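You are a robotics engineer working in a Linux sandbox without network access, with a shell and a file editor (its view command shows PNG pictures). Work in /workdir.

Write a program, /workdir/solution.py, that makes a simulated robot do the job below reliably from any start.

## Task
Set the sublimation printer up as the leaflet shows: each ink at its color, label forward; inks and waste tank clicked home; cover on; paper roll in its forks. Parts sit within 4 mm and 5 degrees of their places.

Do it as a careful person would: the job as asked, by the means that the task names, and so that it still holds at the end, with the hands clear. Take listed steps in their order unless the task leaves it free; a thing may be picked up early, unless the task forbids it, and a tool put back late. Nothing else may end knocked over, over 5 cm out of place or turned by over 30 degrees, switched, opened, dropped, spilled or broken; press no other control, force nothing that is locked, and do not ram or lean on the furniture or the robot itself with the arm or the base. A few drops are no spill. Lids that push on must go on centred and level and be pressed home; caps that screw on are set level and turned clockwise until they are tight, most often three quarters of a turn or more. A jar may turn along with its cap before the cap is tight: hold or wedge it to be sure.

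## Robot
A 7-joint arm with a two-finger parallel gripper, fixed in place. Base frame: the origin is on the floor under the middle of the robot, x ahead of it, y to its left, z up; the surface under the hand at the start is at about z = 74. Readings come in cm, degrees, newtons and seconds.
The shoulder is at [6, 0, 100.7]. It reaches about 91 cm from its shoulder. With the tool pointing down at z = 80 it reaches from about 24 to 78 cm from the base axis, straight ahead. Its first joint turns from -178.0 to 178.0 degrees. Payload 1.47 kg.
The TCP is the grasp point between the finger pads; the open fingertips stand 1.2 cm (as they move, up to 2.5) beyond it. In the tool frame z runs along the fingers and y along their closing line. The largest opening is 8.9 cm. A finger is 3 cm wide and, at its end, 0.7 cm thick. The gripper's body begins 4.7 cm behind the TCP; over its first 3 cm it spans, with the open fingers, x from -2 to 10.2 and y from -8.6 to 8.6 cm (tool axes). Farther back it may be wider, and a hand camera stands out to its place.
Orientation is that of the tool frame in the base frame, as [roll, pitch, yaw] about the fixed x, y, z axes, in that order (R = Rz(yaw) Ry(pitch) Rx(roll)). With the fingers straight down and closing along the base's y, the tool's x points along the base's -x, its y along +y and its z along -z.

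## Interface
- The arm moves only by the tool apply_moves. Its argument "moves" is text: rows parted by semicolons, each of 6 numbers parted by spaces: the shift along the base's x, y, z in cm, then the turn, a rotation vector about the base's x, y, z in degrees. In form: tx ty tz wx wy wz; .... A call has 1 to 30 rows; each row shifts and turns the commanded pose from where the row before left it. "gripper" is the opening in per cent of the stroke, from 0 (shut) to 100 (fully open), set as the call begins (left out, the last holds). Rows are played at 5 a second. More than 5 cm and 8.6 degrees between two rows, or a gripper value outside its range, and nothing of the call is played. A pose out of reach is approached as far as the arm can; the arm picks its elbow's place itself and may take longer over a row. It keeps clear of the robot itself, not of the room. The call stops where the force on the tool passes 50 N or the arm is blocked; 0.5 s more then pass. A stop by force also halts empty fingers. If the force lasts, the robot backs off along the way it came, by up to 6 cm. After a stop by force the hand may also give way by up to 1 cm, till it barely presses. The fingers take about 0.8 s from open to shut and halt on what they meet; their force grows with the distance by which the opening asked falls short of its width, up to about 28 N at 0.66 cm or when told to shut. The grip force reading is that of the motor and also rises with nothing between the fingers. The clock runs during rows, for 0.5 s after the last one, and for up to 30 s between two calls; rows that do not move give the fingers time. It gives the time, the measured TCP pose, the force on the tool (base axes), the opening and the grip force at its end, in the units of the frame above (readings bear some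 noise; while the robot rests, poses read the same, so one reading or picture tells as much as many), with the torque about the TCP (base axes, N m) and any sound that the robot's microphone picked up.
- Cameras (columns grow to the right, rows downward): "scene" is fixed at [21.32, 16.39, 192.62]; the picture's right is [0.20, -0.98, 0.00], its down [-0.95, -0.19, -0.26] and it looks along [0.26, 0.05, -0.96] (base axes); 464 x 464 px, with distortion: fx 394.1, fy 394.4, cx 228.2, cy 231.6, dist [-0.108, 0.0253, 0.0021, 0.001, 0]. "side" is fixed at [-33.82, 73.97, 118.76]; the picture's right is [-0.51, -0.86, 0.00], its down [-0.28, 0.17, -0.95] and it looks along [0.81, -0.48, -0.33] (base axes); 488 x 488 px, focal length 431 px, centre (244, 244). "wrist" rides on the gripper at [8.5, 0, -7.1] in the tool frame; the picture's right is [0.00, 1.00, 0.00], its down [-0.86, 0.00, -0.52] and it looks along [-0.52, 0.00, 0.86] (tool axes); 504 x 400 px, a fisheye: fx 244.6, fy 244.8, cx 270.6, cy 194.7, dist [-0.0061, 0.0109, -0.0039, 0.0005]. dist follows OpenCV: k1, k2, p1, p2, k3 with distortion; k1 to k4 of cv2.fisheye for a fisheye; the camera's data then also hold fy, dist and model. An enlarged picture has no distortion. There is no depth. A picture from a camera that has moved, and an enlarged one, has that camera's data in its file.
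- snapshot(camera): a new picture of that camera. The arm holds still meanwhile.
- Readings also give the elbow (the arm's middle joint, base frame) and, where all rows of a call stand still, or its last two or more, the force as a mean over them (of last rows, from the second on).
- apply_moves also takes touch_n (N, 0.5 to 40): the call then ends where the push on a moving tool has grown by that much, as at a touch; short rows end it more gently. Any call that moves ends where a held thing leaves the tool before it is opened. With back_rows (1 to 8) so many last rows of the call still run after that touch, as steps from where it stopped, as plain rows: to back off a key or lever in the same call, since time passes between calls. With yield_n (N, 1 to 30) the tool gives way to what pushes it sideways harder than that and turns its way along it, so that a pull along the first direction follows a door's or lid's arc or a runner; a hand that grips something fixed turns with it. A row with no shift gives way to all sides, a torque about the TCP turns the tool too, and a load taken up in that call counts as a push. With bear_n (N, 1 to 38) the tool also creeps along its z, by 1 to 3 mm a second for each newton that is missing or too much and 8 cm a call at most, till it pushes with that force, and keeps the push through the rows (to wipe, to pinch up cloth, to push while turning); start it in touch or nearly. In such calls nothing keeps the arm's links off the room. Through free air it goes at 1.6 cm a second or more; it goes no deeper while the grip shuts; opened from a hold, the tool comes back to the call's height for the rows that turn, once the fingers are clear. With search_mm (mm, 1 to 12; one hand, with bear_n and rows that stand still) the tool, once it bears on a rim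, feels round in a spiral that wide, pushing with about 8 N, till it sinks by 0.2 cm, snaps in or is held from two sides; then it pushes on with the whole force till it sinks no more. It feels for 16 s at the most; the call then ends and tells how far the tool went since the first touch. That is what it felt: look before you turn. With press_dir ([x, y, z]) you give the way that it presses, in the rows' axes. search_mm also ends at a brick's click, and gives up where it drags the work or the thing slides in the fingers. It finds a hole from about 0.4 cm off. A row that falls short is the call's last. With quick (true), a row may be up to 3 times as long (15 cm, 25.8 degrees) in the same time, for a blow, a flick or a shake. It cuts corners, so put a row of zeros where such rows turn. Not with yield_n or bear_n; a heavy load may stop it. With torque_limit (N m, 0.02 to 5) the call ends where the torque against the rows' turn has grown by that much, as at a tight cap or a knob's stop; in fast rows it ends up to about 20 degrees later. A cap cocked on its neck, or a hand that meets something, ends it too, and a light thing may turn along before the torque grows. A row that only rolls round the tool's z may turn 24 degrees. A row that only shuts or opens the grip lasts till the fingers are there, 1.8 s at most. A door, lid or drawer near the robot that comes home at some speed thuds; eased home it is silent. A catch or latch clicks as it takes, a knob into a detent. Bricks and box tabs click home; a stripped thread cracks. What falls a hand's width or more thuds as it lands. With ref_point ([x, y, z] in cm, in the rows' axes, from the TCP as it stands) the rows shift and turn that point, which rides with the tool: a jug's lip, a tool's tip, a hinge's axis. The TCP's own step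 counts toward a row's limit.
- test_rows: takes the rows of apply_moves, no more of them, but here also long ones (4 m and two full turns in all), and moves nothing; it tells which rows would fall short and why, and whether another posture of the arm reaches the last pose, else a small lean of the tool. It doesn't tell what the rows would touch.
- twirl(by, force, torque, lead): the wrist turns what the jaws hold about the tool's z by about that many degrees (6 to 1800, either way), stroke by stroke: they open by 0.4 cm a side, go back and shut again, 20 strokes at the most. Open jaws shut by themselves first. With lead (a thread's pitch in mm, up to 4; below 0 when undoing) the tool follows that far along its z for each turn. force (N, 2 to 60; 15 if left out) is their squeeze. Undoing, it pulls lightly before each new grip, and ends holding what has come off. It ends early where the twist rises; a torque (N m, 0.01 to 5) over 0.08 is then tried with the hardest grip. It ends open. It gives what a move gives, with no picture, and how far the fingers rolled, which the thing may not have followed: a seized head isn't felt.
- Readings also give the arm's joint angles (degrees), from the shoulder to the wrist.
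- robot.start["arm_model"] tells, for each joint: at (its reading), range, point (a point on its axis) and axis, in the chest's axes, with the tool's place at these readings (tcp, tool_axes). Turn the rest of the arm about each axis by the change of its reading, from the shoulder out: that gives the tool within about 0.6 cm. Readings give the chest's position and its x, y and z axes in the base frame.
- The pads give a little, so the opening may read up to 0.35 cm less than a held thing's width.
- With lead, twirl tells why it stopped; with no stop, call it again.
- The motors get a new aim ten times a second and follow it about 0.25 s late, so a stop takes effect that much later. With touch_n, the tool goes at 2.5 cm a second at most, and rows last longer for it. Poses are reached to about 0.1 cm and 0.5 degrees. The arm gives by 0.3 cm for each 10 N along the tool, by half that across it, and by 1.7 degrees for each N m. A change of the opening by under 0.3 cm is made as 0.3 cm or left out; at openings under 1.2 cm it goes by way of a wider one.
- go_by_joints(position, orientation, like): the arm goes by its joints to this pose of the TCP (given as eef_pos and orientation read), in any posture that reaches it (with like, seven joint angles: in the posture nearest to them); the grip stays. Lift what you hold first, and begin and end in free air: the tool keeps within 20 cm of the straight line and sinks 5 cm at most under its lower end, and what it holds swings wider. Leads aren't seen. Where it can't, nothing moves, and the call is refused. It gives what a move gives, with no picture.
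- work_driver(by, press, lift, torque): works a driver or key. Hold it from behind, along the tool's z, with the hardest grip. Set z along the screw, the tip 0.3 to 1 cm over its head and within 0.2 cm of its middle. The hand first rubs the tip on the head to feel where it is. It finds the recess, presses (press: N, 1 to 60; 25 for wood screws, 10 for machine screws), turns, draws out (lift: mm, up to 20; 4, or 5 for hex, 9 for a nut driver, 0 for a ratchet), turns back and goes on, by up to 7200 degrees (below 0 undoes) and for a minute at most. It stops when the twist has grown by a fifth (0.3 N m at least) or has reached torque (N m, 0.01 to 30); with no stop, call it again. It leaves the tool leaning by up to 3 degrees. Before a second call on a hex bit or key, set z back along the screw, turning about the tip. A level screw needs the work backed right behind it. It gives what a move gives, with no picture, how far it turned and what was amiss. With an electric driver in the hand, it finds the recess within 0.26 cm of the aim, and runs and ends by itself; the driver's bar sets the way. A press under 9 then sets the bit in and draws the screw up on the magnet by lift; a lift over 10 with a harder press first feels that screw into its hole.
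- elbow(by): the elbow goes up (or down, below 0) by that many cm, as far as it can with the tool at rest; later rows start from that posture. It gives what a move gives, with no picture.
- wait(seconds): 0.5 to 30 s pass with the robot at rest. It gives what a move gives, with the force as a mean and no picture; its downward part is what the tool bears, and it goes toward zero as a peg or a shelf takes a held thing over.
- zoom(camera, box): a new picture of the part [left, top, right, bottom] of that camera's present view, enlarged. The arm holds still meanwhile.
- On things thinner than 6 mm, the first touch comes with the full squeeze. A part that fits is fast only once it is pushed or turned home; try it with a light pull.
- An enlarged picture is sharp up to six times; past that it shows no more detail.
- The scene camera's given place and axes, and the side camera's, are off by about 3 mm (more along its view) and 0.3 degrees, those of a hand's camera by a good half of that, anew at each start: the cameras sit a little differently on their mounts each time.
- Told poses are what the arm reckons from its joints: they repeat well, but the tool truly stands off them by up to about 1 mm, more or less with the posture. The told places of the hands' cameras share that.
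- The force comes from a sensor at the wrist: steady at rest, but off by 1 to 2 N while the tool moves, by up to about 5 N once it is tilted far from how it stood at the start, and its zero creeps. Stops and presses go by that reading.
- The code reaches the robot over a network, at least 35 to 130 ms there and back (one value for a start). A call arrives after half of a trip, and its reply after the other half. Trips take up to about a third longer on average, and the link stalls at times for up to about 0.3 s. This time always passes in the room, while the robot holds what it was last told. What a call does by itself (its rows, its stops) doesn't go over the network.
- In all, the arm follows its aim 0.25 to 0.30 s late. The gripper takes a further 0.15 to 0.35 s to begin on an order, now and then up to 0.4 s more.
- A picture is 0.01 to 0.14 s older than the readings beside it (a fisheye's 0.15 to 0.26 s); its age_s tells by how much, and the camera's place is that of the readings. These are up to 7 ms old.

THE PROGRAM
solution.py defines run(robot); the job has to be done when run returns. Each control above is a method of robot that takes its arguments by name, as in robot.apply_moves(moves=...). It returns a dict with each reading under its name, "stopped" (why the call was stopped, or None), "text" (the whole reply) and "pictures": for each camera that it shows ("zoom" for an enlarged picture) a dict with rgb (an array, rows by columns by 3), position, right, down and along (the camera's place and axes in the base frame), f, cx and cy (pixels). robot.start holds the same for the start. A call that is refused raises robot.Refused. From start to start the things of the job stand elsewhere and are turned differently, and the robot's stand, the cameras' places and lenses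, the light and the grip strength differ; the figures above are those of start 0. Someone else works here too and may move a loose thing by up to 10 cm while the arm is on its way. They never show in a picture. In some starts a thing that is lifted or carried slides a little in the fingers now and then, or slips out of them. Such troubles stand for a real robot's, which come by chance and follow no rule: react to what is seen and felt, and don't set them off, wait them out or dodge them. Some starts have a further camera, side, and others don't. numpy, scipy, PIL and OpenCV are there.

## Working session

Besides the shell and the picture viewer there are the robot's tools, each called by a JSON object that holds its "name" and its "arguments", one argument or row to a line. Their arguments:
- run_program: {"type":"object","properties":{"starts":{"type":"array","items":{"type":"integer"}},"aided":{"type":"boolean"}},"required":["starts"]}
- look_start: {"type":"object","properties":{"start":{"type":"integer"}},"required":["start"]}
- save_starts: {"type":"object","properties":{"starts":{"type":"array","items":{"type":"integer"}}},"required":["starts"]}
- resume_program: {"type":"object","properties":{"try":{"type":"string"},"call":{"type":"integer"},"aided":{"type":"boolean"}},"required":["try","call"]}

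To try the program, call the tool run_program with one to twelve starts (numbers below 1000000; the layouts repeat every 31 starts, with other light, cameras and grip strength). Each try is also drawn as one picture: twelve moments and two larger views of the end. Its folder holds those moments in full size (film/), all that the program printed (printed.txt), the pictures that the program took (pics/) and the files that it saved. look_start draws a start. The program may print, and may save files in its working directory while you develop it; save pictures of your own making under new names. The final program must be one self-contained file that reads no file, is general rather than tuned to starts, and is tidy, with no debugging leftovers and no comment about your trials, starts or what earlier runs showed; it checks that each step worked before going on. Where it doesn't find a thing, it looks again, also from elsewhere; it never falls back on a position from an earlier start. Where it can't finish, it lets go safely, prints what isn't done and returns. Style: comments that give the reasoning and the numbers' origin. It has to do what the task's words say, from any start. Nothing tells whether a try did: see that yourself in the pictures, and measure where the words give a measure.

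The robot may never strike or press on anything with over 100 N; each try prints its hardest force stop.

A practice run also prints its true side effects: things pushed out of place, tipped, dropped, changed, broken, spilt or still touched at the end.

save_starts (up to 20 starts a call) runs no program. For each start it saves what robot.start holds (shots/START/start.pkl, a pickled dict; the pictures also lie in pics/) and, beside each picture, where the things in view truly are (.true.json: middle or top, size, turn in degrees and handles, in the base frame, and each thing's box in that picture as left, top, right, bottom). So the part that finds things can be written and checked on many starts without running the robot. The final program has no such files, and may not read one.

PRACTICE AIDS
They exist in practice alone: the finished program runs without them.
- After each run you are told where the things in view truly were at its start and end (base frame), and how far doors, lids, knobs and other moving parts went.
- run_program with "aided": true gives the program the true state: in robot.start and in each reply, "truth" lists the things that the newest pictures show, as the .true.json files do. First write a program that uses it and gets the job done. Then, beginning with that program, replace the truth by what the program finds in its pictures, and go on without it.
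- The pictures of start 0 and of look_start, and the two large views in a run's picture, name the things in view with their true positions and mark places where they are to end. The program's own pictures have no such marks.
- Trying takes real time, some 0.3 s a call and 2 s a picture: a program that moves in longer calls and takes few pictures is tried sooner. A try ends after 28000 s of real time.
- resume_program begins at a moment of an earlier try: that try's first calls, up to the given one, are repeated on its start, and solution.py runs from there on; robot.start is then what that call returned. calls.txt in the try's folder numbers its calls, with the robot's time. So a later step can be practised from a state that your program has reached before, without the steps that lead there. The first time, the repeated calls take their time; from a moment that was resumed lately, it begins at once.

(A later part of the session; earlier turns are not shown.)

```bash
cd /workdir && cat src/10_geometry.py src/20_arm.py src/30_shapes.py
```

```text
import copy
import functools
import itertools
from types import SimpleNamespace

import cv2
import numpy as np
from scipy.spatial import ConvexHull
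from scipy.spatial.transform import Rotation

# ----------------------------------------------------------------------------
# Geometry. Lengths are cm, angles degrees, poses 4 x 4 matrices.
# ----------------------------------------------------------------------------

X, Y, Z = np.eye(3)


def pose(rotation=None, position=(0, 0, 0)):
    m = np.eye(4)
    m[:3, 3] = position
    if rotation is not None:
        m[:3, :3] = rotation
    return m


def shift(x, y=None, z=None):
    return pose(None, x if y is None else (x, y, z))


def turn(axis, degrees):
    return pose(cv2.Rodrigues(np.radians(degrees) * np.asarray(axis, float))[0])


def nudge(v):
    """The pose of a shift v[:3] and a rotation vector v[3:]."""
    return shift(v[:3]) @ turn(v[3:], 1.0)


def inverse(m):
    return pose(m[:3, :3].T, -m[:3, :3].T @ m[:3, 3])


def apply(m, points):
    """Points through one pose, or through each of a stack of poses."""
    points = np.asarray(points, float)
    if m.ndim == 2:
        return points @ m[:3, :3].T + m[:3, 3]
    return points @ m[:, :3, :3].transpose(0, 2, 1) + m[:, None, :3, 3]


def difference(a, b):
    """The shift and the rotation vector, in outer axes, that take pose a to pose b."""
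    rotation = Rotation.from_matrix(b[:3, :3] @ a[:3, :3].T).as_rotvec(degrees=True)
    return np.r_[b[:3, 3] - a[:3, 3], rotation]


def length(v):
    return np.linalg.norm(v, axis=-1)


def unit(v):
    v = np.asarray(v, float)
    return v / np.maximum(length(v), 1e-9)[..., None]


def axes_from(z, y):
    """The rotation whose z is given and whose y comes nearest to the given one."""
    z = unit(z)
    x = unit(np.cross(y, z))
    return np.c_[x, np.cross(z, x), z]


def grid(*values):
    return np.array(list(itertools.product(*values)), float)


class Box:
    """A box given by its ranges along the axes of a frame."""

    def __init__(self, xs, ys, zs, frame=np.eye(4)):
        ranges = np.sort(np.array([xs, ys, zs], float), axis=1)
        self.half = (ranges[:, 1] - ranges[:, 0]) / 2
        self.frame = frame @ shift(ranges.mean(axis=1))

    def at(self, frame, grown=0.0):
        return Box(*[(-h, h) for h in self.half + grown], frame @ self.frame)

    def surface(self, spacing):
        """Points on all faces, corners included."""
        points = grid(*[np.linspace(-h, h, int(np.ceil(2 * h / spacing)) + 1) for h in self.half])
        return apply(self.frame, points[(np.abs(points) > self.half - 1e-6).any(axis=1)])

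    def distance(self, points):
        """Signed distance of points from the box."""
        out = np.abs(apply(inverse(self.frame), points)) - self.half
        return length(np.maximum(out, 0)) + np.minimum(out.max(axis=-1), 0)

    def hides(self, eye, points):
        """Whether the box stands between the eye and each point."""
        local = inverse(self.frame)
        start = apply(local, eye)
        ray = apply(local, points) - start
        ray = np.where(np.abs(ray) < 1e-9, 1e-9, ray)
        a, b = (-self.half - start) / ray, (self.half - start) / ray
        enter, leave = np.minimum(a, b).max(axis=-1), np.maximum(a, b).min(axis=-1)
        return (enter < leave) & (enter < 1) & (leave > 0)


def gaps(points, radii, boxes):
    """For each set of balls (sets, balls, 3), its smallest gap to any of the boxes."""
    least = np.full(len(points), 99.0)
    if not len(points):
        return least
    middle = points.mean(axis=1)
    reach = (length(points - middle[:, None]) + radii).max(axis=1)
    for box in boxes:
        near = box.distance(middle) - reach < np.minimum(least, 6.0)
        if near.any():
            least[near] = np.minimum(least[near], (box.distance(points[near]) - radii).min(axis=1))
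    return least


# ----------------------------------------------------------------------------
# The hand's shape and the arm's kinematics.
# ----------------------------------------------------------------------------

FULL_OPENING = 8.89


def fingertip(opening):
    """How far the fingertips stand beyond the TCP.

    The fingers ride on links 5.5 cm long, which gives the data sheet's 1.2 cm
    when open and 2.5 cm at most.
    """
    return np.sqrt(5.5 ** 2 - (opening / 2 - 0.9) ** 2) - 3.0


def hand_boxes(opening):
    """The hand in the tool frame, measured from pictures of it: fingers first, then the rest."""
    tip, inner = fingertip(opening), opening / 2
    boxes = []
    for s in (1, -1):
        boxes += [Box((-1.6, 1.6), (s * inner, s * (inner + 0.7)), (tip - 4.0, tip)),
                  Box((-0.9, 0.9), (s * inner, s * (inner + 1.35)), (tip - 4.0, tip - 0.8))]
    for s in (1, -1):
        boxes += [Box((-1.5, 1.5), (s * (inner - 0.1), s * (inner + 1.7)), (-5.0, tip - 4.0)),
                  Box((-0.7, 0.7), (s * inner, s * (inner + 3.0)), (-8.5, tip - 4.7)),
                  Box((-0.7, 0.7), (s * inner, s * (5.6 + 0.34 * opening)), (-8.5, tip - 6.0))]
    return boxes + [Box((-2.3, 2.3), (-5, 5), (-8, -4.7)), Box((-3.1, 3.1), (-5, 5), (-11.5, -8)),
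                    Box((-3.7, 3.7), (-4.6, 4.6), (-15, -11.5)), Box((-5.6, -3), (-2, 2), (-12.2, -7.8))]


def hand_balls(opening, spacing=2.1):
    """The hand as balls (centres, radii): its boxes' surfaces, the camera on its stalk, the flange."""
    points = np.vstack([box.surface(spacing) for box in hand_boxes(opening)])
    balls = np.array([[9.2, 0, -8.2, 1.9], [7.0, 0, -9.9, 1.0], [5.0, 0, -11.3, 1.2], [0, -4.7, -16.6, 1.4],
                      [0, 0, -16.5, 4.2], [0, 0, -20, 4.6], [0, 0, -24, 4.8], [0, 0, -27, 4.8]])
    return np.vstack([points, balls[:, :3]]), np.r_[np.zeros(len(points)), balls[:, 3]]


def hand_gaps(tools, openings, obstacles, needed):
    """The hand's gap to the obstacles at each tool pose; once it is under needed it isn't refined."""
    least = np.full(len(tools), 99.0)
    for spacing, count in ((99, 32), (99, None), (2.1, None)):  # the fingers' corners, all corners, all over
        for opening in openings:
            centres, radii = hand_balls(opening, spacing)
            left = least >= needed
            least[left] = np.minimum(least[left], gaps(apply(tools[left], centres[:count]), radii[:count], obstacles))
    return least


def tool_pose(reading):
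    rotation = Rotation.from_euler("xyz", reading["orientation"], degrees=True).as_matrix()
    return pose(rotation, reading["eef_pos"])


class Arm:
    """Forward and inverse kinematics for many postures at once, from the robot's own arm model."""

    LINK_RADII = np.array([7.0, 8.0, 7.0, 7.0, 7.0, 7.5, 5.0])

    def __init__(self, start):
        model = start["arm_model"]
        chest = pose(np.array(start["chest axes"]).T, start["chest position"])
        self.zero = np.array(model["at"], float)
        self.points = apply(chest, model["point"])
        self.axes = unit(np.array(model["axis"]) @ chest[:3, :3].T)
        self.tool = tool_pose(start)
        self.shoulder = self.points[1]
        # Room is left at each joint's ends for the small moves that follow a plan.
        self.limits = np.array(model["range"], float) + [7, -7]
        self.limits[3, 0] = 33  # the elbow is straight at 23 degrees
        self.limits[4], self.limits[5, 0] = (-140, 140), 6  # the wrist is never turned inside out

    def forward(self, q):
        """Tool poses, and a point and the axis of each joint, for postures q (n, 7)."""
        q = np.atleast_2d(q)
        frame = np.tile(np.eye(4), (len(q), 1, 1))
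        points, axes = np.empty((2, len(q), 7, 3))
        for i, (point, axis) in enumerate(zip(self.points, self.axes)):
            points[:, i] = frame[:, :3, :3] @ point + frame[:, :3, 3]
            axes[:, i] = frame[:, :3, :3] @ axis
            k = np.cross(np.eye(3), axis)
            angle = np.radians(q[:, i] - self.zero[i])[:, None, None]
            joint = np.tile(np.eye(4), (len(q), 1, 1))
            joint[:, :3, :3] += np.sin(angle) * k + (1 - np.cos(angle)) * (k @ k)
            joint[:, :3, 3] = point - joint[:, :3, :3] @ point
            frame = frame @ joint
        return frame @ self.tool, points, axes

    def links(self, points):
        """Centres of the balls that stand for the upper arm, the elbow, the forearm and the wrist."""
        shoulder, elbow, wrist, flange = points[:, 1], points[:, 3], points[:, 5], points[:, 6]
        forearm = [elbow + t * (wrist - elbow) for t in (0, 0.25, 0.5, 0.75, 1)]
        return np.stack([(shoulder + elbow) / 2] + forearm + [flange], axis=1)

    def strain(self, q):
        """A cost for nearing joint limits, swinging the elbow out sideways, and folding the hand in."""
        room = np.minimum(q - self.limits[:, 0], self.limits[:, 1] - q)
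        return ((np.maximum(1 - room / 22, 0) ** 2).sum(axis=-1) + (q[..., 2] / 70) ** 2
                + (np.maximum(q[..., 3] - 130, 0) / 25) ** 2)

    def reach(self, goals, q, rounds=30, relax=True):
        """Damped least squares from postures q to the goals; gives postures and which got there."""
        q = np.array(q, float)
        for step in range(rounds):
            tool, points, axes = self.forward(q)
            spin = Rotation.from_matrix(goals[:, :3, :3] @ tool[:, :3, :3].transpose(0, 2, 1)).as_rotvec()
            error = np.c_[(goals[:, :3, 3] - tool[:, :3, 3]) / 30, spin]  # 30 cm count as one radian
            jac = np.concatenate([np.cross(axes, tool[:, None, :3, 3] - points) / 30, axes], axis=2)
            low, high = q - self.limits[:, 0], self.limits[:, 1] - q
            mobility = np.where(np.minimum(low, high) < 0.5, 0.03, 1.0)[:, :, None]
            wish = np.zeros_like(q)
            if relax and step < rounds - 6:
                wish = np.radians(0.4 * (np.maximum(22 - low, 0) - np.maximum(22 - high, 0)))
                wish[:, 2] -= np.radians(0.08 * q[:, 2])
            rest = error - np.einsum("nj,njk->nk", wish, jac)
            gram = jac.transpose(0, 2, 1) @ (mobility * jac) + 3e-4 * np.eye(6)
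            move = np.degrees(wish + (mobility * jac @ np.linalg.solve(gram, rest[:, :, None]))[:, :, 0])
            move *= 25 / np.maximum(np.abs(move).max(axis=1, keepdims=True), 25)
            q = np.clip(q + move, self.limits[:, 0], self.limits[:, 1])
        return q, length(error) < 0.003

    def postures(self, goals):
        """Elbow-up postures for each goal, from seeds all round the wrist: (goal's index, posture)."""
        goals = np.asarray(goals)
        wrist = goals[:, :3, 3] - 24.7 * goals[:, :3, 2] - self.shoulder  # 24.7 cm: TCP to the wrist's plane
        index = np.repeat(np.flatnonzero(length(wrist) < 72.5), 9)  # 64.9 cm of arm and 7.6 of wrist offset
        if not len(index):
            return index, np.zeros((0, 7))
        q = np.tile([0.0, 15, 0, 90, 0, 80, 0], (len(index), 1))
        q[:, 0] = np.degrees(np.arctan2(wrist[index, 1], wrist[index, 0]))
        q[:, [4, 6]] = np.tile(grid((-70, 0, 70), (-125, 0, 125)), (len(index) // 9, 1))
        q, reached = self.reach(goals[index], q)
        reached &= (self.forward(q)[1][:, 3, 2] > self.shoulder[2] - 6) & (np.abs(q[:, 2]) < 100)
        index, q = index[reached], q[reached]
        _, first = np.unique(np.c_[index, np.round(q[:, [4, 6]] / 40)], axis=0, return_index=True)
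        return index[first], q[first]


# ----------------------------------------------------------------------------
# Shapes as the cameras see them.
# ----------------------------------------------------------------------------


class Solid:
    """A convex body: the hull of some corners, swollen by a rounding radius."""

    def __init__(self, corners, rounding=0.0, clear=False, buried=False):
        self.corners = np.array(corners, float)
        self.rounding = rounding
        self.clear = clear  # hides nothing
        self.buried = buried  # its lowest face lies on another solid
        self.planes = np.unique(ConvexHull(self.corners).equations.round(5) + 0.0, axis=0)

    def edges(self):
        """Rows of: both ends, the normals of both faces, the rounding, and whether it shows as a crease."""
        on = np.abs(self.corners @ self.planes[:, :3].T + self.planes[:, 3]) < 1e-3
        for i, j in zip(*np.nonzero(np.triu(on.T.astype(int) @ on >= 2, 1))):
            ends = self.corners[on[:, i] & on[:, j]][:2]
            a, b = self.planes[i, :3], self.planes[j, :3]
            if not (self.buried and min(a[2], b[2]) < -0.99):
                yield ends[0], ends[1], a, b, self.rounding, a @ b < 0.5 and not (self.rounding or self.clear)

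    def hides(self, eye, points):
        """Whether the body, but for a thin skin, stands between the eye and each point."""
        height = self.planes[:, :3] @ eye + self.planes[:, 3] - 0.5 * self.rounding + 0.03
        rate = (points - eye) @ self.planes[:, :3].T
        cross = -height / np.where(np.abs(rate) < 1e-9, 1e-9, rate)
        enter = np.where(rate < 0, cross, 0).max(axis=1)
        return enter < np.minimum(np.where(rate < 0, 1, cross).min(axis=1), 1)


def block(x, y, z0, z1, rounding=0.0, chamfer=0.0, **kind):
    """A solid of half widths x and y, from height z0 to z1, its foot chamfered."""
    x, y, z1 = x - rounding, y - rounding, z1 - rounding
    corners = grid((-x, x), (-y, y), (z0 + chamfer, z1))
    if chamfer:
        corners = np.vstack([corners, grid((chamfer - x, x - chamfer), (chamfer - y, y - chamfer), [z0])])
    return Solid(corners, rounding, **kind)


def drum(x0, x1, radius):
    """A cylinder along x."""
    angles = np.arange(28) * 2 * np.pi / 28
    return Solid([(x, radius * np.cos(a), radius * np.sin(a)) for x in (x0, x1) for a in angles])


def outline(x0, x1, y0, y1, z, sides=(0, 1, 2, 3)):
    """The edges of a level rectangle (front, right, back, left), as rows like a solid's."""
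    corners = np.array([(x0, y0, z), (x1, y0, z), (x1, y1, z), (x0, y1, z), (x0, y0, z)], float)
    return [(corners[i], corners[i + 1], Z, Z, 0.0, True) for i in sides]


def spots(points, normal=(0, 0, 0)):
    """Rows of a point and the way its surface faces; with no normal it counts from all sides."""
    return np.c_[points, np.tile(normal, (len(points), 1))]


def skin(x, y, z0, z1):
    """Spots on the sides and the top of a block, a little in from its edges."""
    xs, ys, zs = (np.linspace(a + 0.4, b - 0.4, 3) if b - a > 1.9 else [(a + b) / 2]
                  for a, b in ((-x, x), (-y, y), (z0, z1)))
    return np.vstack([spots(grid(xs, ys, [z1]), Z)] + [spots(grid([s * x], ys, zs), s * X) for s in (1, -1)]
                     + [spots(grid(xs, [s * y], zs), s * Y) for s in (1, -1)])


class Look:
    """What tells a thing by colour: spots where that must show, spots where it must not, and the
    middle and width of the coloured patch."""

    def __init__(self, colour, marked, plain, middle, size):
        self.colour, self.marked, self.plain = colour, marked, plain
        self.middle, self.size = np.array(middle, float), size


class Shape:
    """Points along a thing's edges, and spots where it is blank: grey or white, with no edge near."""

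    def __init__(self, solids, blank, lines=(), spacing=0.45):
        self.solids = [solid for solid in solids if not solid.clear]
        self.blank = blank
        rows = []
        for a, b, *faces in [edge for solid in solids for edge in solid.edges()] + list(lines):
            count = int(np.clip(length(b - a) / spacing + 0.3, 0, 22))
            rows += [(a + (b - a) * (k + 0.75) / (count + 0.5), unit(b - a), *faces) for k in range(count)]
        self.points, self.along, self.face_a, self.face_b, self.rounding, self.crease = map(np.array, zip(*rows))

    def seen_from(self, eye):
        """The edge points that show from an eye in the shape's own frame, and their directions."""
        sight = unit(eye - self.points)
        a, b = (self.face_a * sight).sum(axis=1), (self.face_b * sight).sum(axis=1)
        # A crease counts only if both faces show well; else it merges with the outline next to it.
        shows = (a * b < 0) | (self.crease & (np.minimum(a, b) > 0.12))
        outward = unit(np.cross(self.along, sight))
        outward *= np.sign((outward * (self.face_a + self.face_b)).sum(axis=1))[:, None]
        points, along = (self.points + outward * self.rounding[:, None])[shows], self.along[shows]
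        for solid in self.solids:
            free = ~solid.hides(eye, points)
            points, along = points[free], along[free]
        return points, along
```

```bash
cd /workdir && cat src/40_vision.py tools/trace.py tools/lib.py tools/plan_test.py tools/build.sh tools/log.sh tools/sub.py
```

```text
# ----------------------------------------------------------------------------
# Pictures, and fitting shapes to them.
# ----------------------------------------------------------------------------


def camera_pose(picture):
    axes = np.c_[picture["right"], picture["down"], picture["along"]]
    return pose(Rotation.from_matrix(axes).as_matrix(), picture["position"])


def lookup(image, pixels):
    """The image's values at pixel positions (..., 2), interpolated; a pixel's middle is at .5."""
    flat = pixels.reshape(-1, 2).astype(np.float32) - 0.5
    count = len(flat)
    flat = np.resize(flat, (count // 1024 + 1, 1024, 2))  # remap takes no very long rows
    values = cv2.remap(image, flat, None, cv2.INTER_LINEAR, borderMode=cv2.BORDER_REPLICATE)
    return values.reshape(-1, *image.shape[2:])[:count].reshape(pixels.shape[:-1] + image.shape[2:])


class View:
    """An enlarged (so undistorted) picture, its camera's pose, and the boxes known to block the sight."""

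    # Hue and least saturation of each colour. Wood is yellowish too, but duller and redder.
    HUES = {"yellow": (50, 0.5), "wood": (30, 0.2), "green": (135, 0.2), "cyan": (197, 0.35), "magenta": (333, 0.3)}

    def __init__(self, picture, camera, blinds=()):
        self.camera, self.eye, self.blinds = camera, camera[:3, 3], list(blinds)
        self.focal, self.centre = picture["f"], np.array([picture["cx"], picture["cy"]])
        rgb = cv2.GaussianBlur(np.asarray(picture["rgb"], np.float32), (0, 0), 0.8)
        self.size = np.array(rgb.shape[1::-1])
        # Most of any view is grey bench and grey printer, which gives the camera's colour cast.
        tint = (rgb / (rgb.mean(axis=2, keepdims=True) + 1))[::4, ::4].reshape(-1, 3)
        grey = np.ptp(tint, axis=1)
        self.rgb = rgb / np.median(tint[grey <= np.percentile(grey, 50)], axis=0).clip(0.5)
        # In logarithms an edge has the same step in light and in shade.
        self.log = np.log(self.rgb + 20)
        self.vivid = np.ptp(self.rgb, axis=2) / (self.rgb.max(axis=2) + 10)
        self.cache = {}

    def behind(self, boxes):
        """The same view with more blinds."""
        view = copy.copy(self)
        view.blinds = self.blinds + [box for box in boxes if box.distance(self.eye) > 0]
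        return view

    def pixels(self, local):
        """Pixel positions of points given in the camera's frame."""
        return self.centre + self.focal * local[..., :2] / np.maximum(local[..., 2:], 0.1)

    def sees(self, points, margin=4):
        """Which points (base frame) are in the picture and not behind a known blind."""
        local = apply(inverse(self.camera), points)
        pixels = self.pixels(local)
        free = (local[..., 2] > 2) & (pixels > margin).all(axis=-1) & (pixels < self.size - margin).all(axis=-1)
        for box in self.blinds:
            if free.any():
                free[free] = ~box.hides(self.eye, points[free])
        return free

    def values(self, image, points):
        return lookup(image, self.pixels(apply(inverse(self.camera), points)))

    def mark(self, colour):
        """A map that is higher by about 1 where the colour shows than on the greys around it."""
        if colour not in self.cache:
            if colour == "black":
                image = -self.log.max(axis=2) / 0.35
            elif colour == "white":
                image = self.log.min(axis=2) / 0.45
            else:
                hue = cv2.cvtColor(self.rgb.astype(np.float32), cv2.COLOR_RGB2HSV)[..., 0]
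                wanted, least = self.HUES[colour]
                off = np.abs((hue - wanted + 180) % 360 - 180)
                image = np.clip((self.vivid - least) / 0.15, 0, 1) * np.clip((22 - off) / 10, 0, 1)
            self.cache[colour] = image.astype(np.float32)
        return self.cache[colour]

    def edge_maps(self, slack):
        """For 8 directions, how surely (0 to 1) an edge runs that way within slack pixels."""
        if "edges" not in self.cache:
            dx, dy = (cv2.Sobel(self.log, cv2.CV_32F, *order, scale=0.125) for order in ((1, 0), (0, 1)))
            xx, yy, xy = (cv2.GaussianBlur(m.mean(axis=2), (0, 0), 1.0) for m in (dx * dx, dy * dy, dx * dy))
            strength = np.hypot(xx - yy, 2 * xy) ** 0.5
            grain = np.median(strength) + 3e-4
            sure = 1 - np.exp(-np.maximum(strength / grain - 1.6, 0) / 3)
            across = np.arctan2(2 * xy, xx - yy) / 2
            self.cache["edges"] = [(sure * np.sin(across - k * np.pi / 8) ** 16).astype(np.float32) for k in range(8)]
        if slack not in self.cache:
            disc = cv2.getStructuringElement(cv2.MORPH_ELLIPSE, (2 * slack + 1,) * 2)
            self.cache[slack] = np.stack([cv2.GaussianBlur(cv2.dilate(m, disc), (0, 0), 0.3 + slack / 2)
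                                          for m in self.cache["edges"]], axis=2)
        return self.cache[slack]

    def rate_colour(self, look, poses, careful=False):
        """For each pose, how much more (0 to 1) the colour shows on the thing's patch than off it."""
        local = inverse(self.camera) @ poses
        levels = []
        for rows in (look.marked, look.plain):
            points = apply(local, rows[:, :3])
            facing = -((rows[:, 3:] @ local[:, :3, :3].transpose(0, 2, 1)) * unit(points)).sum(axis=2)
            weight = np.where(rows[:, 3:].any(axis=1), np.maximum(facing - 0.15, 0), 0.5)
            if careful:
                weight = weight * self.sees(apply(poses[len(poses) // 2], rows[:, :3]))
            levels.append((lookup(self.mark(look.colour), self.pixels(points)), weight))
        (marked, on), (plain, off) = levels
        ground = (plain * off).sum(axis=1, keepdims=True) / (off.sum(axis=1, keepdims=True) + 1e-6)
        return (np.clip(marked - ground, 0, 1) * on).sum(axis=1) / (on.sum(axis=1) + 0.1) * off.any(axis=1)

    def rate_edges(self, shape, poses, slack):
        """For each pose, how well (0 to 1) the shape's edges are met within slack cm; and which points are in sight.

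        The poses must lie close together: the middle one decides which edges show.
        """
        middle = poses[len(poses) // 2]
        eye = apply(inverse(middle), self.eye)
        points, along = shape.seen_from(eye)
        free = self.sees(apply(middle, points))
        if free.sum() < 8:
            return np.zeros(len(poses)), np.zeros(1, bool)
        points, along = points[free], along[free]
        local = inverse(self.camera) @ poses
        pixels = self.pixels(apply(local, points))
        way = self.pixels(apply(local, points + 0.01 * along)) - pixels
        way = np.round(np.arctan2(way[..., 1], way[..., 0]) * 8 / np.pi).astype(int) % 8
        maps = self.edge_maps(int(np.clip(round(slack * self.focal / length(eye)), 1, 10)))
        column, row = np.clip(pixels, 0, self.size - 1).astype(int).transpose(2, 0, 1)
        return maps[row, column, way].mean(axis=1), free

    def trace(self, shape, local, reach):
        """Find the edges near those of a shape posed in the camera's frame, within reach cm.

        Gives the shape's points, the pixels where their edges lie, the edges' normals and
        weights that turn a miss in pixels into one in standard deviations.
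        """
        points, along = shape.seen_from(inverse(local)[:3, 3])
        free = self.sees(apply(self.camera @ local, points), margin=6)
        points, along = points[free], along[free]
        if not len(points):
            return points, np.zeros((0, 2)), np.zeros((0, 2)), np.zeros(0)
        seen = apply(local, points)
        pixels = self.pixels(seen)
        way = unit(self.pixels(apply(local, points + 0.01 * along)) - pixels)
        normal = way[:, ::-1] * [-1, 1]
        scale = self.focal / seen[:, 2]
        span = np.maximum(reach * scale, 1.5)
        steps = np.arange(-np.ceil(min(span.max() * 1.5, 30)) - 2, np.ceil(min(span.max() * 1.5, 30)) + 2.1, 0.5)
        strip = (pixels[:, None, None] + steps[:, None, None] * normal[:, None, None]
                 + np.arange(-3, 4, 1.5)[:, None] * way[:, None, None])
        profile = lookup(self.log, strip).mean(axis=2)
        slope = length(profile[:, 4:] - profile[:, :-4])
        steps = steps[3:-3]
        before, top, after = slope[:, :-2], slope[:, 1:-1], slope[:, 2:]
        # A step of 6 % over two pixels is a clear edge; grain alone gives under 2 %.
        merit = (top >= before) * (top > after) * np.sqrt(top) * (1 - np.exp(-(top / 0.05) ** 2))
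        merit = merit * np.exp(-(steps / span[:, None]) ** 2)
        rows, best = np.arange(len(points)), merit.argmax(axis=1)
        before, top, after = before[rows, best], top[rows, best], after[rows, best]
        offset = steps[best] + 0.25 * np.clip((before - after) / np.minimum(before - 2 * top + after, -1e-9), -1, 1)
        clear = (merit[rows, best] > 0) * (1 - np.exp(-(top / 0.05) ** 2))
        return points, pixels + offset[:, None] * normal, normal, clear / np.hypot(0.4, 0.025 * scale)


def fit(shape, views, place, spread, reaches=(0.3, 0.2, 0.12, 0.08), start=0.0):
    """Adjust some unknowns till the shape's edges lie on those in the views.

    place(v, view) gives the shape's pose in that view's camera frame for the unknowns v, which
    are expected to be zero give or take spread. Returns v and the share of edge points that match.
    """
    v, share = start + np.zeros(len(spread)), 0.0
    for reach in reaches:
        traces = [view.trace(shape, place(v, view), reach) for view in views]
        if sum(len(trace[0]) for trace in traces) < 10:
            return v, 0.0

        def misses(u):
            return np.concatenate([((view.pixels(apply(place(u, view), points)) - found) * normal).sum(axis=1) * weight
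                                   for view, (points, found, normal, weight) in zip(views, traces)])

        miss = misses(v)
        jac = np.stack([(misses(v + 1e-3 * e) - miss) / 1e-3 for e in np.eye(len(v))], axis=1)
        prior, step = 1 / np.square(spread), np.zeros(len(v))
        for _ in range(6):
            # Neighbours on one edge err alike, so five points count as one; outliers count little.
            weight = 0.2 / (1 + ((miss + jac @ step) / (reach / 0.06)) ** 2) ** 2
            step = -np.linalg.solve(jac.T @ (weight[:, None] * jac) + np.diag(prior), jac.T @ (weight * miss) + prior * v)
        v = v + step
        clear = np.concatenate([trace[3] > 0.3 * trace[3].max(initial=0) for trace in traces])
        share = float(np.mean(clear & (np.abs(miss + jac @ step) < 2.0)))
    return v, share


def refit(shape, views, guess, spread, pivot=None, **options):
    """Fit a shape's pose; the spread is that of shifts along and turns about the pivot frame's axes."""
    pivot = shift(guess[:3, 3]) if pivot is None else pivot
    rest = inverse(pivot) @ guess
    v, share = fit(shape, views, lambda u, view: inverse(view.camera) @ pivot @ nudge(u) @ rest, spread, **options)
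    return pivot @ nudge(v) @ rest, share


def best_match(view, shape, look, batches, adjust, slack=0.25, tries=4):
    """The best of many guessed poses, fitted: (score, pose). Each batch holds like poses.

    adjust(guess) fits a guess and gives the pose and the share of its edge points that match.
    """
    rated = []
    for poses in batches:
        edges, in_sight = view.rate_edges(shape, poses, slack)
        scores = (edges + 0.6 * view.rate_colour(look, poses, True)) * min(1.0, 0.5 + in_sight.mean())
        rated.append((scores.max(), poses[scores.argmax()]))
    best = (0.0, None)
    for _, guess in sorted(rated, key=lambda pair: -pair[0])[:tries]:
        found, share = adjust(guess)
        best = max(best, (match_score(view, shape, look, found, share), found), key=lambda pair: pair[0])
    return best


def match_score(view, shape, look, found, share):
    """0 to 1: edges, colour and blank faces must all agree, and a glimpse counts less than a full sight."""
    edges, in_sight = view.rate_edges(shape, found[None], 0.08)
    colours = view.rate_colour(look, found[None], True)[0]
    points, normals = np.split(shape.blank, 2, axis=1)
    points = apply(found, points[(normals * unit(apply(inverse(found), view.eye) - points)).sum(axis=1) > 0.4])
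    points = points[view.sees(points)]
    blemished = (view.values(view.vivid, points) > 0.25) | (view.values(view.edge_maps(1), points).max(axis=1) > 0.55)
    return ((edges[0] + share) / 2 * min(1.0, 0.2 + 1.3 * colours) * min(1.0, 0.45 + 0.8 * in_sight.mean())
            * max(0.0, 1 - 1.5 * blemished.sum() / (len(blemished) + 4)))


def guesses(view, kind, look, rests, places, count=24):
    """Batches of likely poses of a thing that rests on one of the places, going by colour."""
    scale = view.focal / max(length(view.eye - places.mean(axis=0)), 1.0)
    image = view.mark(look.colour)
    blur = min(0.25 * look.size * scale, 12.0)
    blobs = cv2.GaussianBlur(image, (0, 0), blur) - cv2.GaussianBlur(image, (0, 0), 5 * blur)
    found = []
    for number, rest in enumerate(rests):
        mark = apply(rest, look.middle)
        seeds = places + [0, 0, mark[2]]
        strength = view.values(blobs, seeds + 0.6 * Z)
        order = np.argsort(-strength)[:min(6000, int((strength > 0.15).sum()))]
        seeds = seeds[order][view.sees(seeds[order] + 0.6 * Z)][:1200]
        if not len(seeds):
            continue
        for yaw in np.arange(0, kind.period(rest), kind.yaw_step):
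            poses = np.tile(turn(Z, yaw) @ shift(-mark) @ rest, (len(seeds), 1, 1))
            poses[:, :3, 3] += seeds
            scores = view.rate_colour(look, poses)
            for _ in range(5):  # the best few places for this yaw
                k = scores.argmax()
                if scores[k] < 0.25:
                    break
                found.append((scores[k], number, yaw, seeds[k], poses[k]))
                scores[length(seeds - seeds[k]) < 2.5] = 0
    kept = []
    for entry in sorted(found, key=lambda entry: -entry[0]):
        alike = [k for k in kept if k[1] == entry[1] and length(k[3] - entry[3]) < 3]
        if len(kept) < count * len(rests) and sum(abs(k[2] - entry[2]) < 45 for k in alike) < 3:
            kept.append(entry)
    steps = grid(*[np.arange(-0.8, 0.81, 0.4)] * 2, [0])
    return [np.array([shift(step) @ entry[4] for step in steps]) for entry in kept]




# ---- development tracing (not part of the final program) ----
import pickle as _pk, time as _tm, os as _os, traceback as _tb
_log = open('log.txt', 'w'); _views = []; _state = {}
np.set_printoptions(precision=2, suppress=True, linewidth=200)
def _say(*a):
    d = _state.get('driver')
    print(f"[{d.reading['time'] if d else 0:.0f}]", *a, file=_log, flush=True)
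def _wrap(cls, name, after=None, before=None):
    old = getattr(cls, name)
    def new(self, *a, **k):
        if before: before(self, *a, **k)
        r = old(self, *a, **k)
        if after: after(self, r, *a, **k)
        return r
    setattr(cls, name, new)
_oldview = View.__init__
def _vinit(self, picture, camera, blinds=()):
    _oldview(self, picture, camera, blinds); self.number = len(_views)
    _views.append(dict(f=picture['f'], cx=picture['cx'], cy=picture['cy'], jpg=cv2.imencode('.png', picture['rgb'])[1], camera=camera, blinds=[(b.half, b.frame) for b in blinds], marks=[]))
View.__init__ = _vinit
def _rel(P):
    pr = _state['job'].scene.printer
    if P is None: return None
    L = P if pr is None else inverse(pr) @ P
    return np.r_[L[:3, 3], Rotation.from_matrix(L[:3, :3]).as_euler('xyz', degrees=True)] if abs(L[2, 0]) < .9 else np.r_[L[:3, 3], L[:3, 2]]
def _kind(k): return {id(INK): 'INK', id(COVER): 'COVER', id(TANK): 'TANK', id(ROLL): 'ROLL', id(CRADLE): 'CRADLE', id(PRINTER): 'PRINTER'}[id(k)]
import warnings; warnings.simplefilter('ignore', UserWarning)
_wrap(Job, '__init__', lambda s, r, robot: _state.update(driver=s.driver, job=s))
def _call_after(s, r, control, touching=False, **k):
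    rd = s.reading
    if rd.get('heard') or rd['stopped'] or length(np.array(rd['wrist_force'])) > 8:
        _say('   ', control, 'z %.2f' % rd['eef_pos'][2], 'F', np.array(rd['wrist_force']), 'w %.2f' % rd['width'], rd.get('heard') or '', (rd['stopped'] or '')[:40])
    if control == 'go_by_joints' and np.abs(np.array(k['like']) - s.joints).max() > 8: _say('    joints off', np.array(k['like']), s.joints)
    if 'fall' in rd['text'] or 'short' in rd['text']: _say('    TEXT', rd['text'][:300])
_wrap(Driver, 'call', _call_after)
_oldtravel = Driver.travel
def _travel(s, goal, obstacles):
    try: _oldtravel(s, goal, obstacles)
    except Trouble as t: _say('    travel failed', t, s.joints.round(), goal.round()); raise
Driver.travel = _travel
def _match_after(s, r, part, view, batches, spread, earlier=()):
    if r[1] is not None:
        _views[view.number]['marks'].append((_kind(part.kind), part.name, r[0], r[1]))
        if r[0] > 0.25: _say('  match', part.name, 'v%d' % view.number, 'level' if spread is LEVEL else 'loose', '%.2f' % r[0], _rel(r[1]))
_wrap(Scene, 'match', _match_after)
def _mp(s, r, view, *a):
    if r[1] is not None: _views[view.number]['marks'].append(('PRINTER', 'printer', r[0], r[1]))
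    _say('  printer v%d %.2f' % (view.number, r[0]), _rel(r[1]))
_wrap(Scene, 'match_printer', _mp)
_wrap(Scene, 'measure_printer', lambda s, r: _say('printer', difference(np.eye(4), s.printer), 'mount', difference(np.eye(4), s.driver.mount_error), [p.name for p in s.parts[:4]]))
_wrap(Scene, 'survey', lambda s, r: [_say('  survey', p.name, _rel(p.pose)) for p in s.parts + [s.cradle]], lambda s: _say('SURVEY'))
_wrap(Scene, 'confirm', lambda s, r, part, *a: r or _say('  NOT confirmed', part.name))
_wrap(Scene, 'read_label', lambda s, r, part, view: _say('  label', part.facing_known, 'x up' if part.pose[2, 0] > .9 else _rel(part.pose)))
_wrap(Scene, 'offset', lambda s, r, part: length(r[0]) < 5 and _say('  offset', part.name, r[0], '%.1f deg' % r[1]))
_wrap(Planner, 'transfer', lambda s, r, part, *a: _say('PLAN', part.name, len(r), *([] if not r else ['cost %.1f w %.1f lean %.0f/%.0f drop %.1f' % (r[0].cost, r[0].width, lean(r[0].start), lean(r[0].end), r[0].drop), 'home' if r[0].goal.entry else _rel(r[0].goal.pose), r[0].hover.round(), r[0].above.round()])))
def _lih_before(s, *a): _state['g'] = s.held.grasp
def _lih(s, r, *a):
    _views[-1]['marks'].append((_kind(s.held.part.kind), 'held', 1.0, s.driver.tool @ inverse(s.held.grasp))); _views[-1]['before'] = s.driver.tool @ inverse(_state['g']); _views[-1]['tool'] = s.driver.tool; _views[-1]['width'] = s.held.width
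    m = shift(s.held.part.kind.middle)
    _say('  in hand v%d' % (len(_views) - 1), difference(inverse(_state['g']) @ m, inverse(s.held.grasp) @ m), 'w %.2f' % s.driver.opening)
_wrap(Job, 'look_in_hand', _lih, _lih_before)
for _n in ('take', 'set_down', 'press', 'recover', 'advance'):
    _wrap(Job, _n, None, lambda s, *a, _n=_n: _say(_n.upper(), getattr(a[0], 'name', '') if a else ''))
_print = print
def print(*a, **k):
    _print(*a, **k)
    if 'file' not in k: _say('>>>', *a)
_run = run
def run(robot):
    try: _run(robot)
    except Exception: _say(_tb.format_exc()); raise
    finally: _pk.dump(_views, open('views.pkl', 'wb')); _say('cpu %.0f' % _tm.process_time())
import glob, json, pickle, time, sys, os
for _f in sorted(glob.glob('/workdir/src/[1-9]*.py')):
    exec(compile(open(_f).read(), _f, 'exec'))
def load_pic(path):
    j=json.load(open(path[:-4]+'.json')); j=j.get('camera',j)
    j['rgb']=cv2.imread(path)[...,::-1].copy(); return j
def truth(s):
    th={}
    for f in glob.glob(f'/workdir/shots/{s%31}/pics/*.true.json'):
        for t in json.load(open(f))['things']: th[t['name']]=t
    return th
def true_printer(s):
    t=truth(s).get('sublimation printer',dict(centre=[0,0],yaw=0)); return shift(*t['centre'][:2],74)@turn(Z,t['yaw'])
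def save(f,im): cv2.imwrite(f,np.clip(im,0,255).astype(np.uint8)[...,::-1])
def mont(ims,n):
    h=max(i.shape[0] for i in ims); w=max(i.shape[1] for i in ims)
    M=np.zeros((h*((len(ims)+n-1)//n),w*n,3),np.uint8)
    for k,i in enumerate(ims): M[(k//n)*h:(k//n)*h+i.shape[0],(k%n)*w:(k%n)*w+i.shape[1]]=i if i.ndim==3 else i[...,None]
    return M
def draw(view,items,im=None,text=''):
    im=np.clip(view.rgb,0,255).astype(np.uint8).copy() if im is None else im
    for shape,P,col in items:
        pts,_=shape.seen_from(apply(inverse(P),view.eye)); pts=apply(P,pts); pts=pts[view.sees(pts)]
        for u in view.pixels(apply(inverse(view.camera),pts)): cv2.circle(im,(int((u[0]-.5)*8),int((u[1]-.5)*8)),8,col,-1,cv2.LINE_AA,3)
    if text: cv2.putText(im,text,(4,16),0,.5,(255,255,0),1,cv2.LINE_AA)
    return im
PRINTERS={2:(53.6,-23.93,-90),12:(47.34,27.14,-45)}
NAMES={'black ink':'black ink cartridge','cyan ink':'cyan ink cartridge','magenta ink':'magenta ink cartridge','yellow ink':'yellow ink cartridge','cover':'ink bay cover','waste tank':'waste ink tank','paper roll':'transfer paper roll','cradle':'roll cradle'}
def true_pose(name,t):
    c=np.array(t['centre'])
    if 'ink'==name[-3:]: return shift(c)@turn(Z,t['yaw'])@turn(Y,-90)@shift(0,0,-3.5)
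    if name=='paper roll': return shift(c)@turn(Z,t['yaw'])
    if name=='cradle': return shift(c[0],c[1],74)@turn(Z,t['yaw']+90)
    return shift(c[0],c[1],74)@turn(Z,t['yaw'])
class FakeRobot:
    class Refused(Exception): pass
    def __init__(s,n): s.start=pickle.load(open(f'/workdir/shots/{n}/start.pkl','rb'))
def printer_of(s):
    s%=31
    if s in PRINTERS: x,y,a=PRINTERS[s]; return shift(x,y,74)@turn(Z,a)
    return true_printer(s) if 'sublimation printer' in truth(s) else None
exec(open('/workdir/tools/lib.py').read())
for s in map(int,sys.argv[1:]):
    th=truth(s); P=printer_of(s)
    if P is None: continue
    d=Driver(FakeRobot(s)); pl=Planner(d)
    parts=job_parts(); cr=Part('cradle',CRADLE)
    for i in range(4): parts[i].home=shift(SLOT_XS[i],ROW_Y,7.6)
    for p in parts+[cr]: p.pose=true_pose(p.name,th[NAMES[p.name]]) if NAMES[p.name] in th else None
    out=[]
    for p in parts:
        obs=[b.at(P) for b in PRINTER_BOXES+KEEP_OUT]+[b for o in parts+[cr] if o is not p for b in o.boxes()]
        t=time.time(); txt=p.name[:3]
        for k in range(3):
            plans=pl.transfer(p,P,obs)
            if not plans: txt+=' NONE'; break
            a=plans[0]; txt+=f" [{a.cost-a.goal.cost:.1f} w{a.width:.1f} {lean(a.start):.0f}/{lean(a.end):.0f}{' d%.1f'%a.drop if a.goal.drops[0]!=a.drop else ''}{' U' if pl.unseen(p.kind,a.grasp,a.width) else ''}]"
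            p.pose=a.goal.pose
            if a.goal.entry: break
        out.append(txt+f" {time.time()-t:.0f}s")
        p.pose=P@p.home
    print(s,' '.join(out),flush=True)
#!/bin/bash
cd /workdir
cat src/[0-9]*.py | python -c "import sys;print(sys.stdin.read().rstrip())" > solution.py
[ "$1" = final ] || cat tools/trace.py >> solution.py
python -m py_compile solution.py && wc -l solution.py
#!/bin/bash
# log.sh RUN FROM TO : condensed log between robot times
grep -v -E "match|survey |printer v|joints off|NOT confirmed cradle" /workdir/runs/$1/log.txt | awk -F'[][]' -v a=${2:-0} -v b=${3:-99999} '$2>=a && $2<=b' | cut -c1-${4:-175}
def sub(f,a,b):
    f=f if f.startswith('tools') else __import__('glob').glob(f'/workdir/src/{f}*.py')[0]
    s=open(f).read(); assert s.count(a)==1,(f,a,s.count(a)); open(f,'w').write(s.replace(a,b))
```

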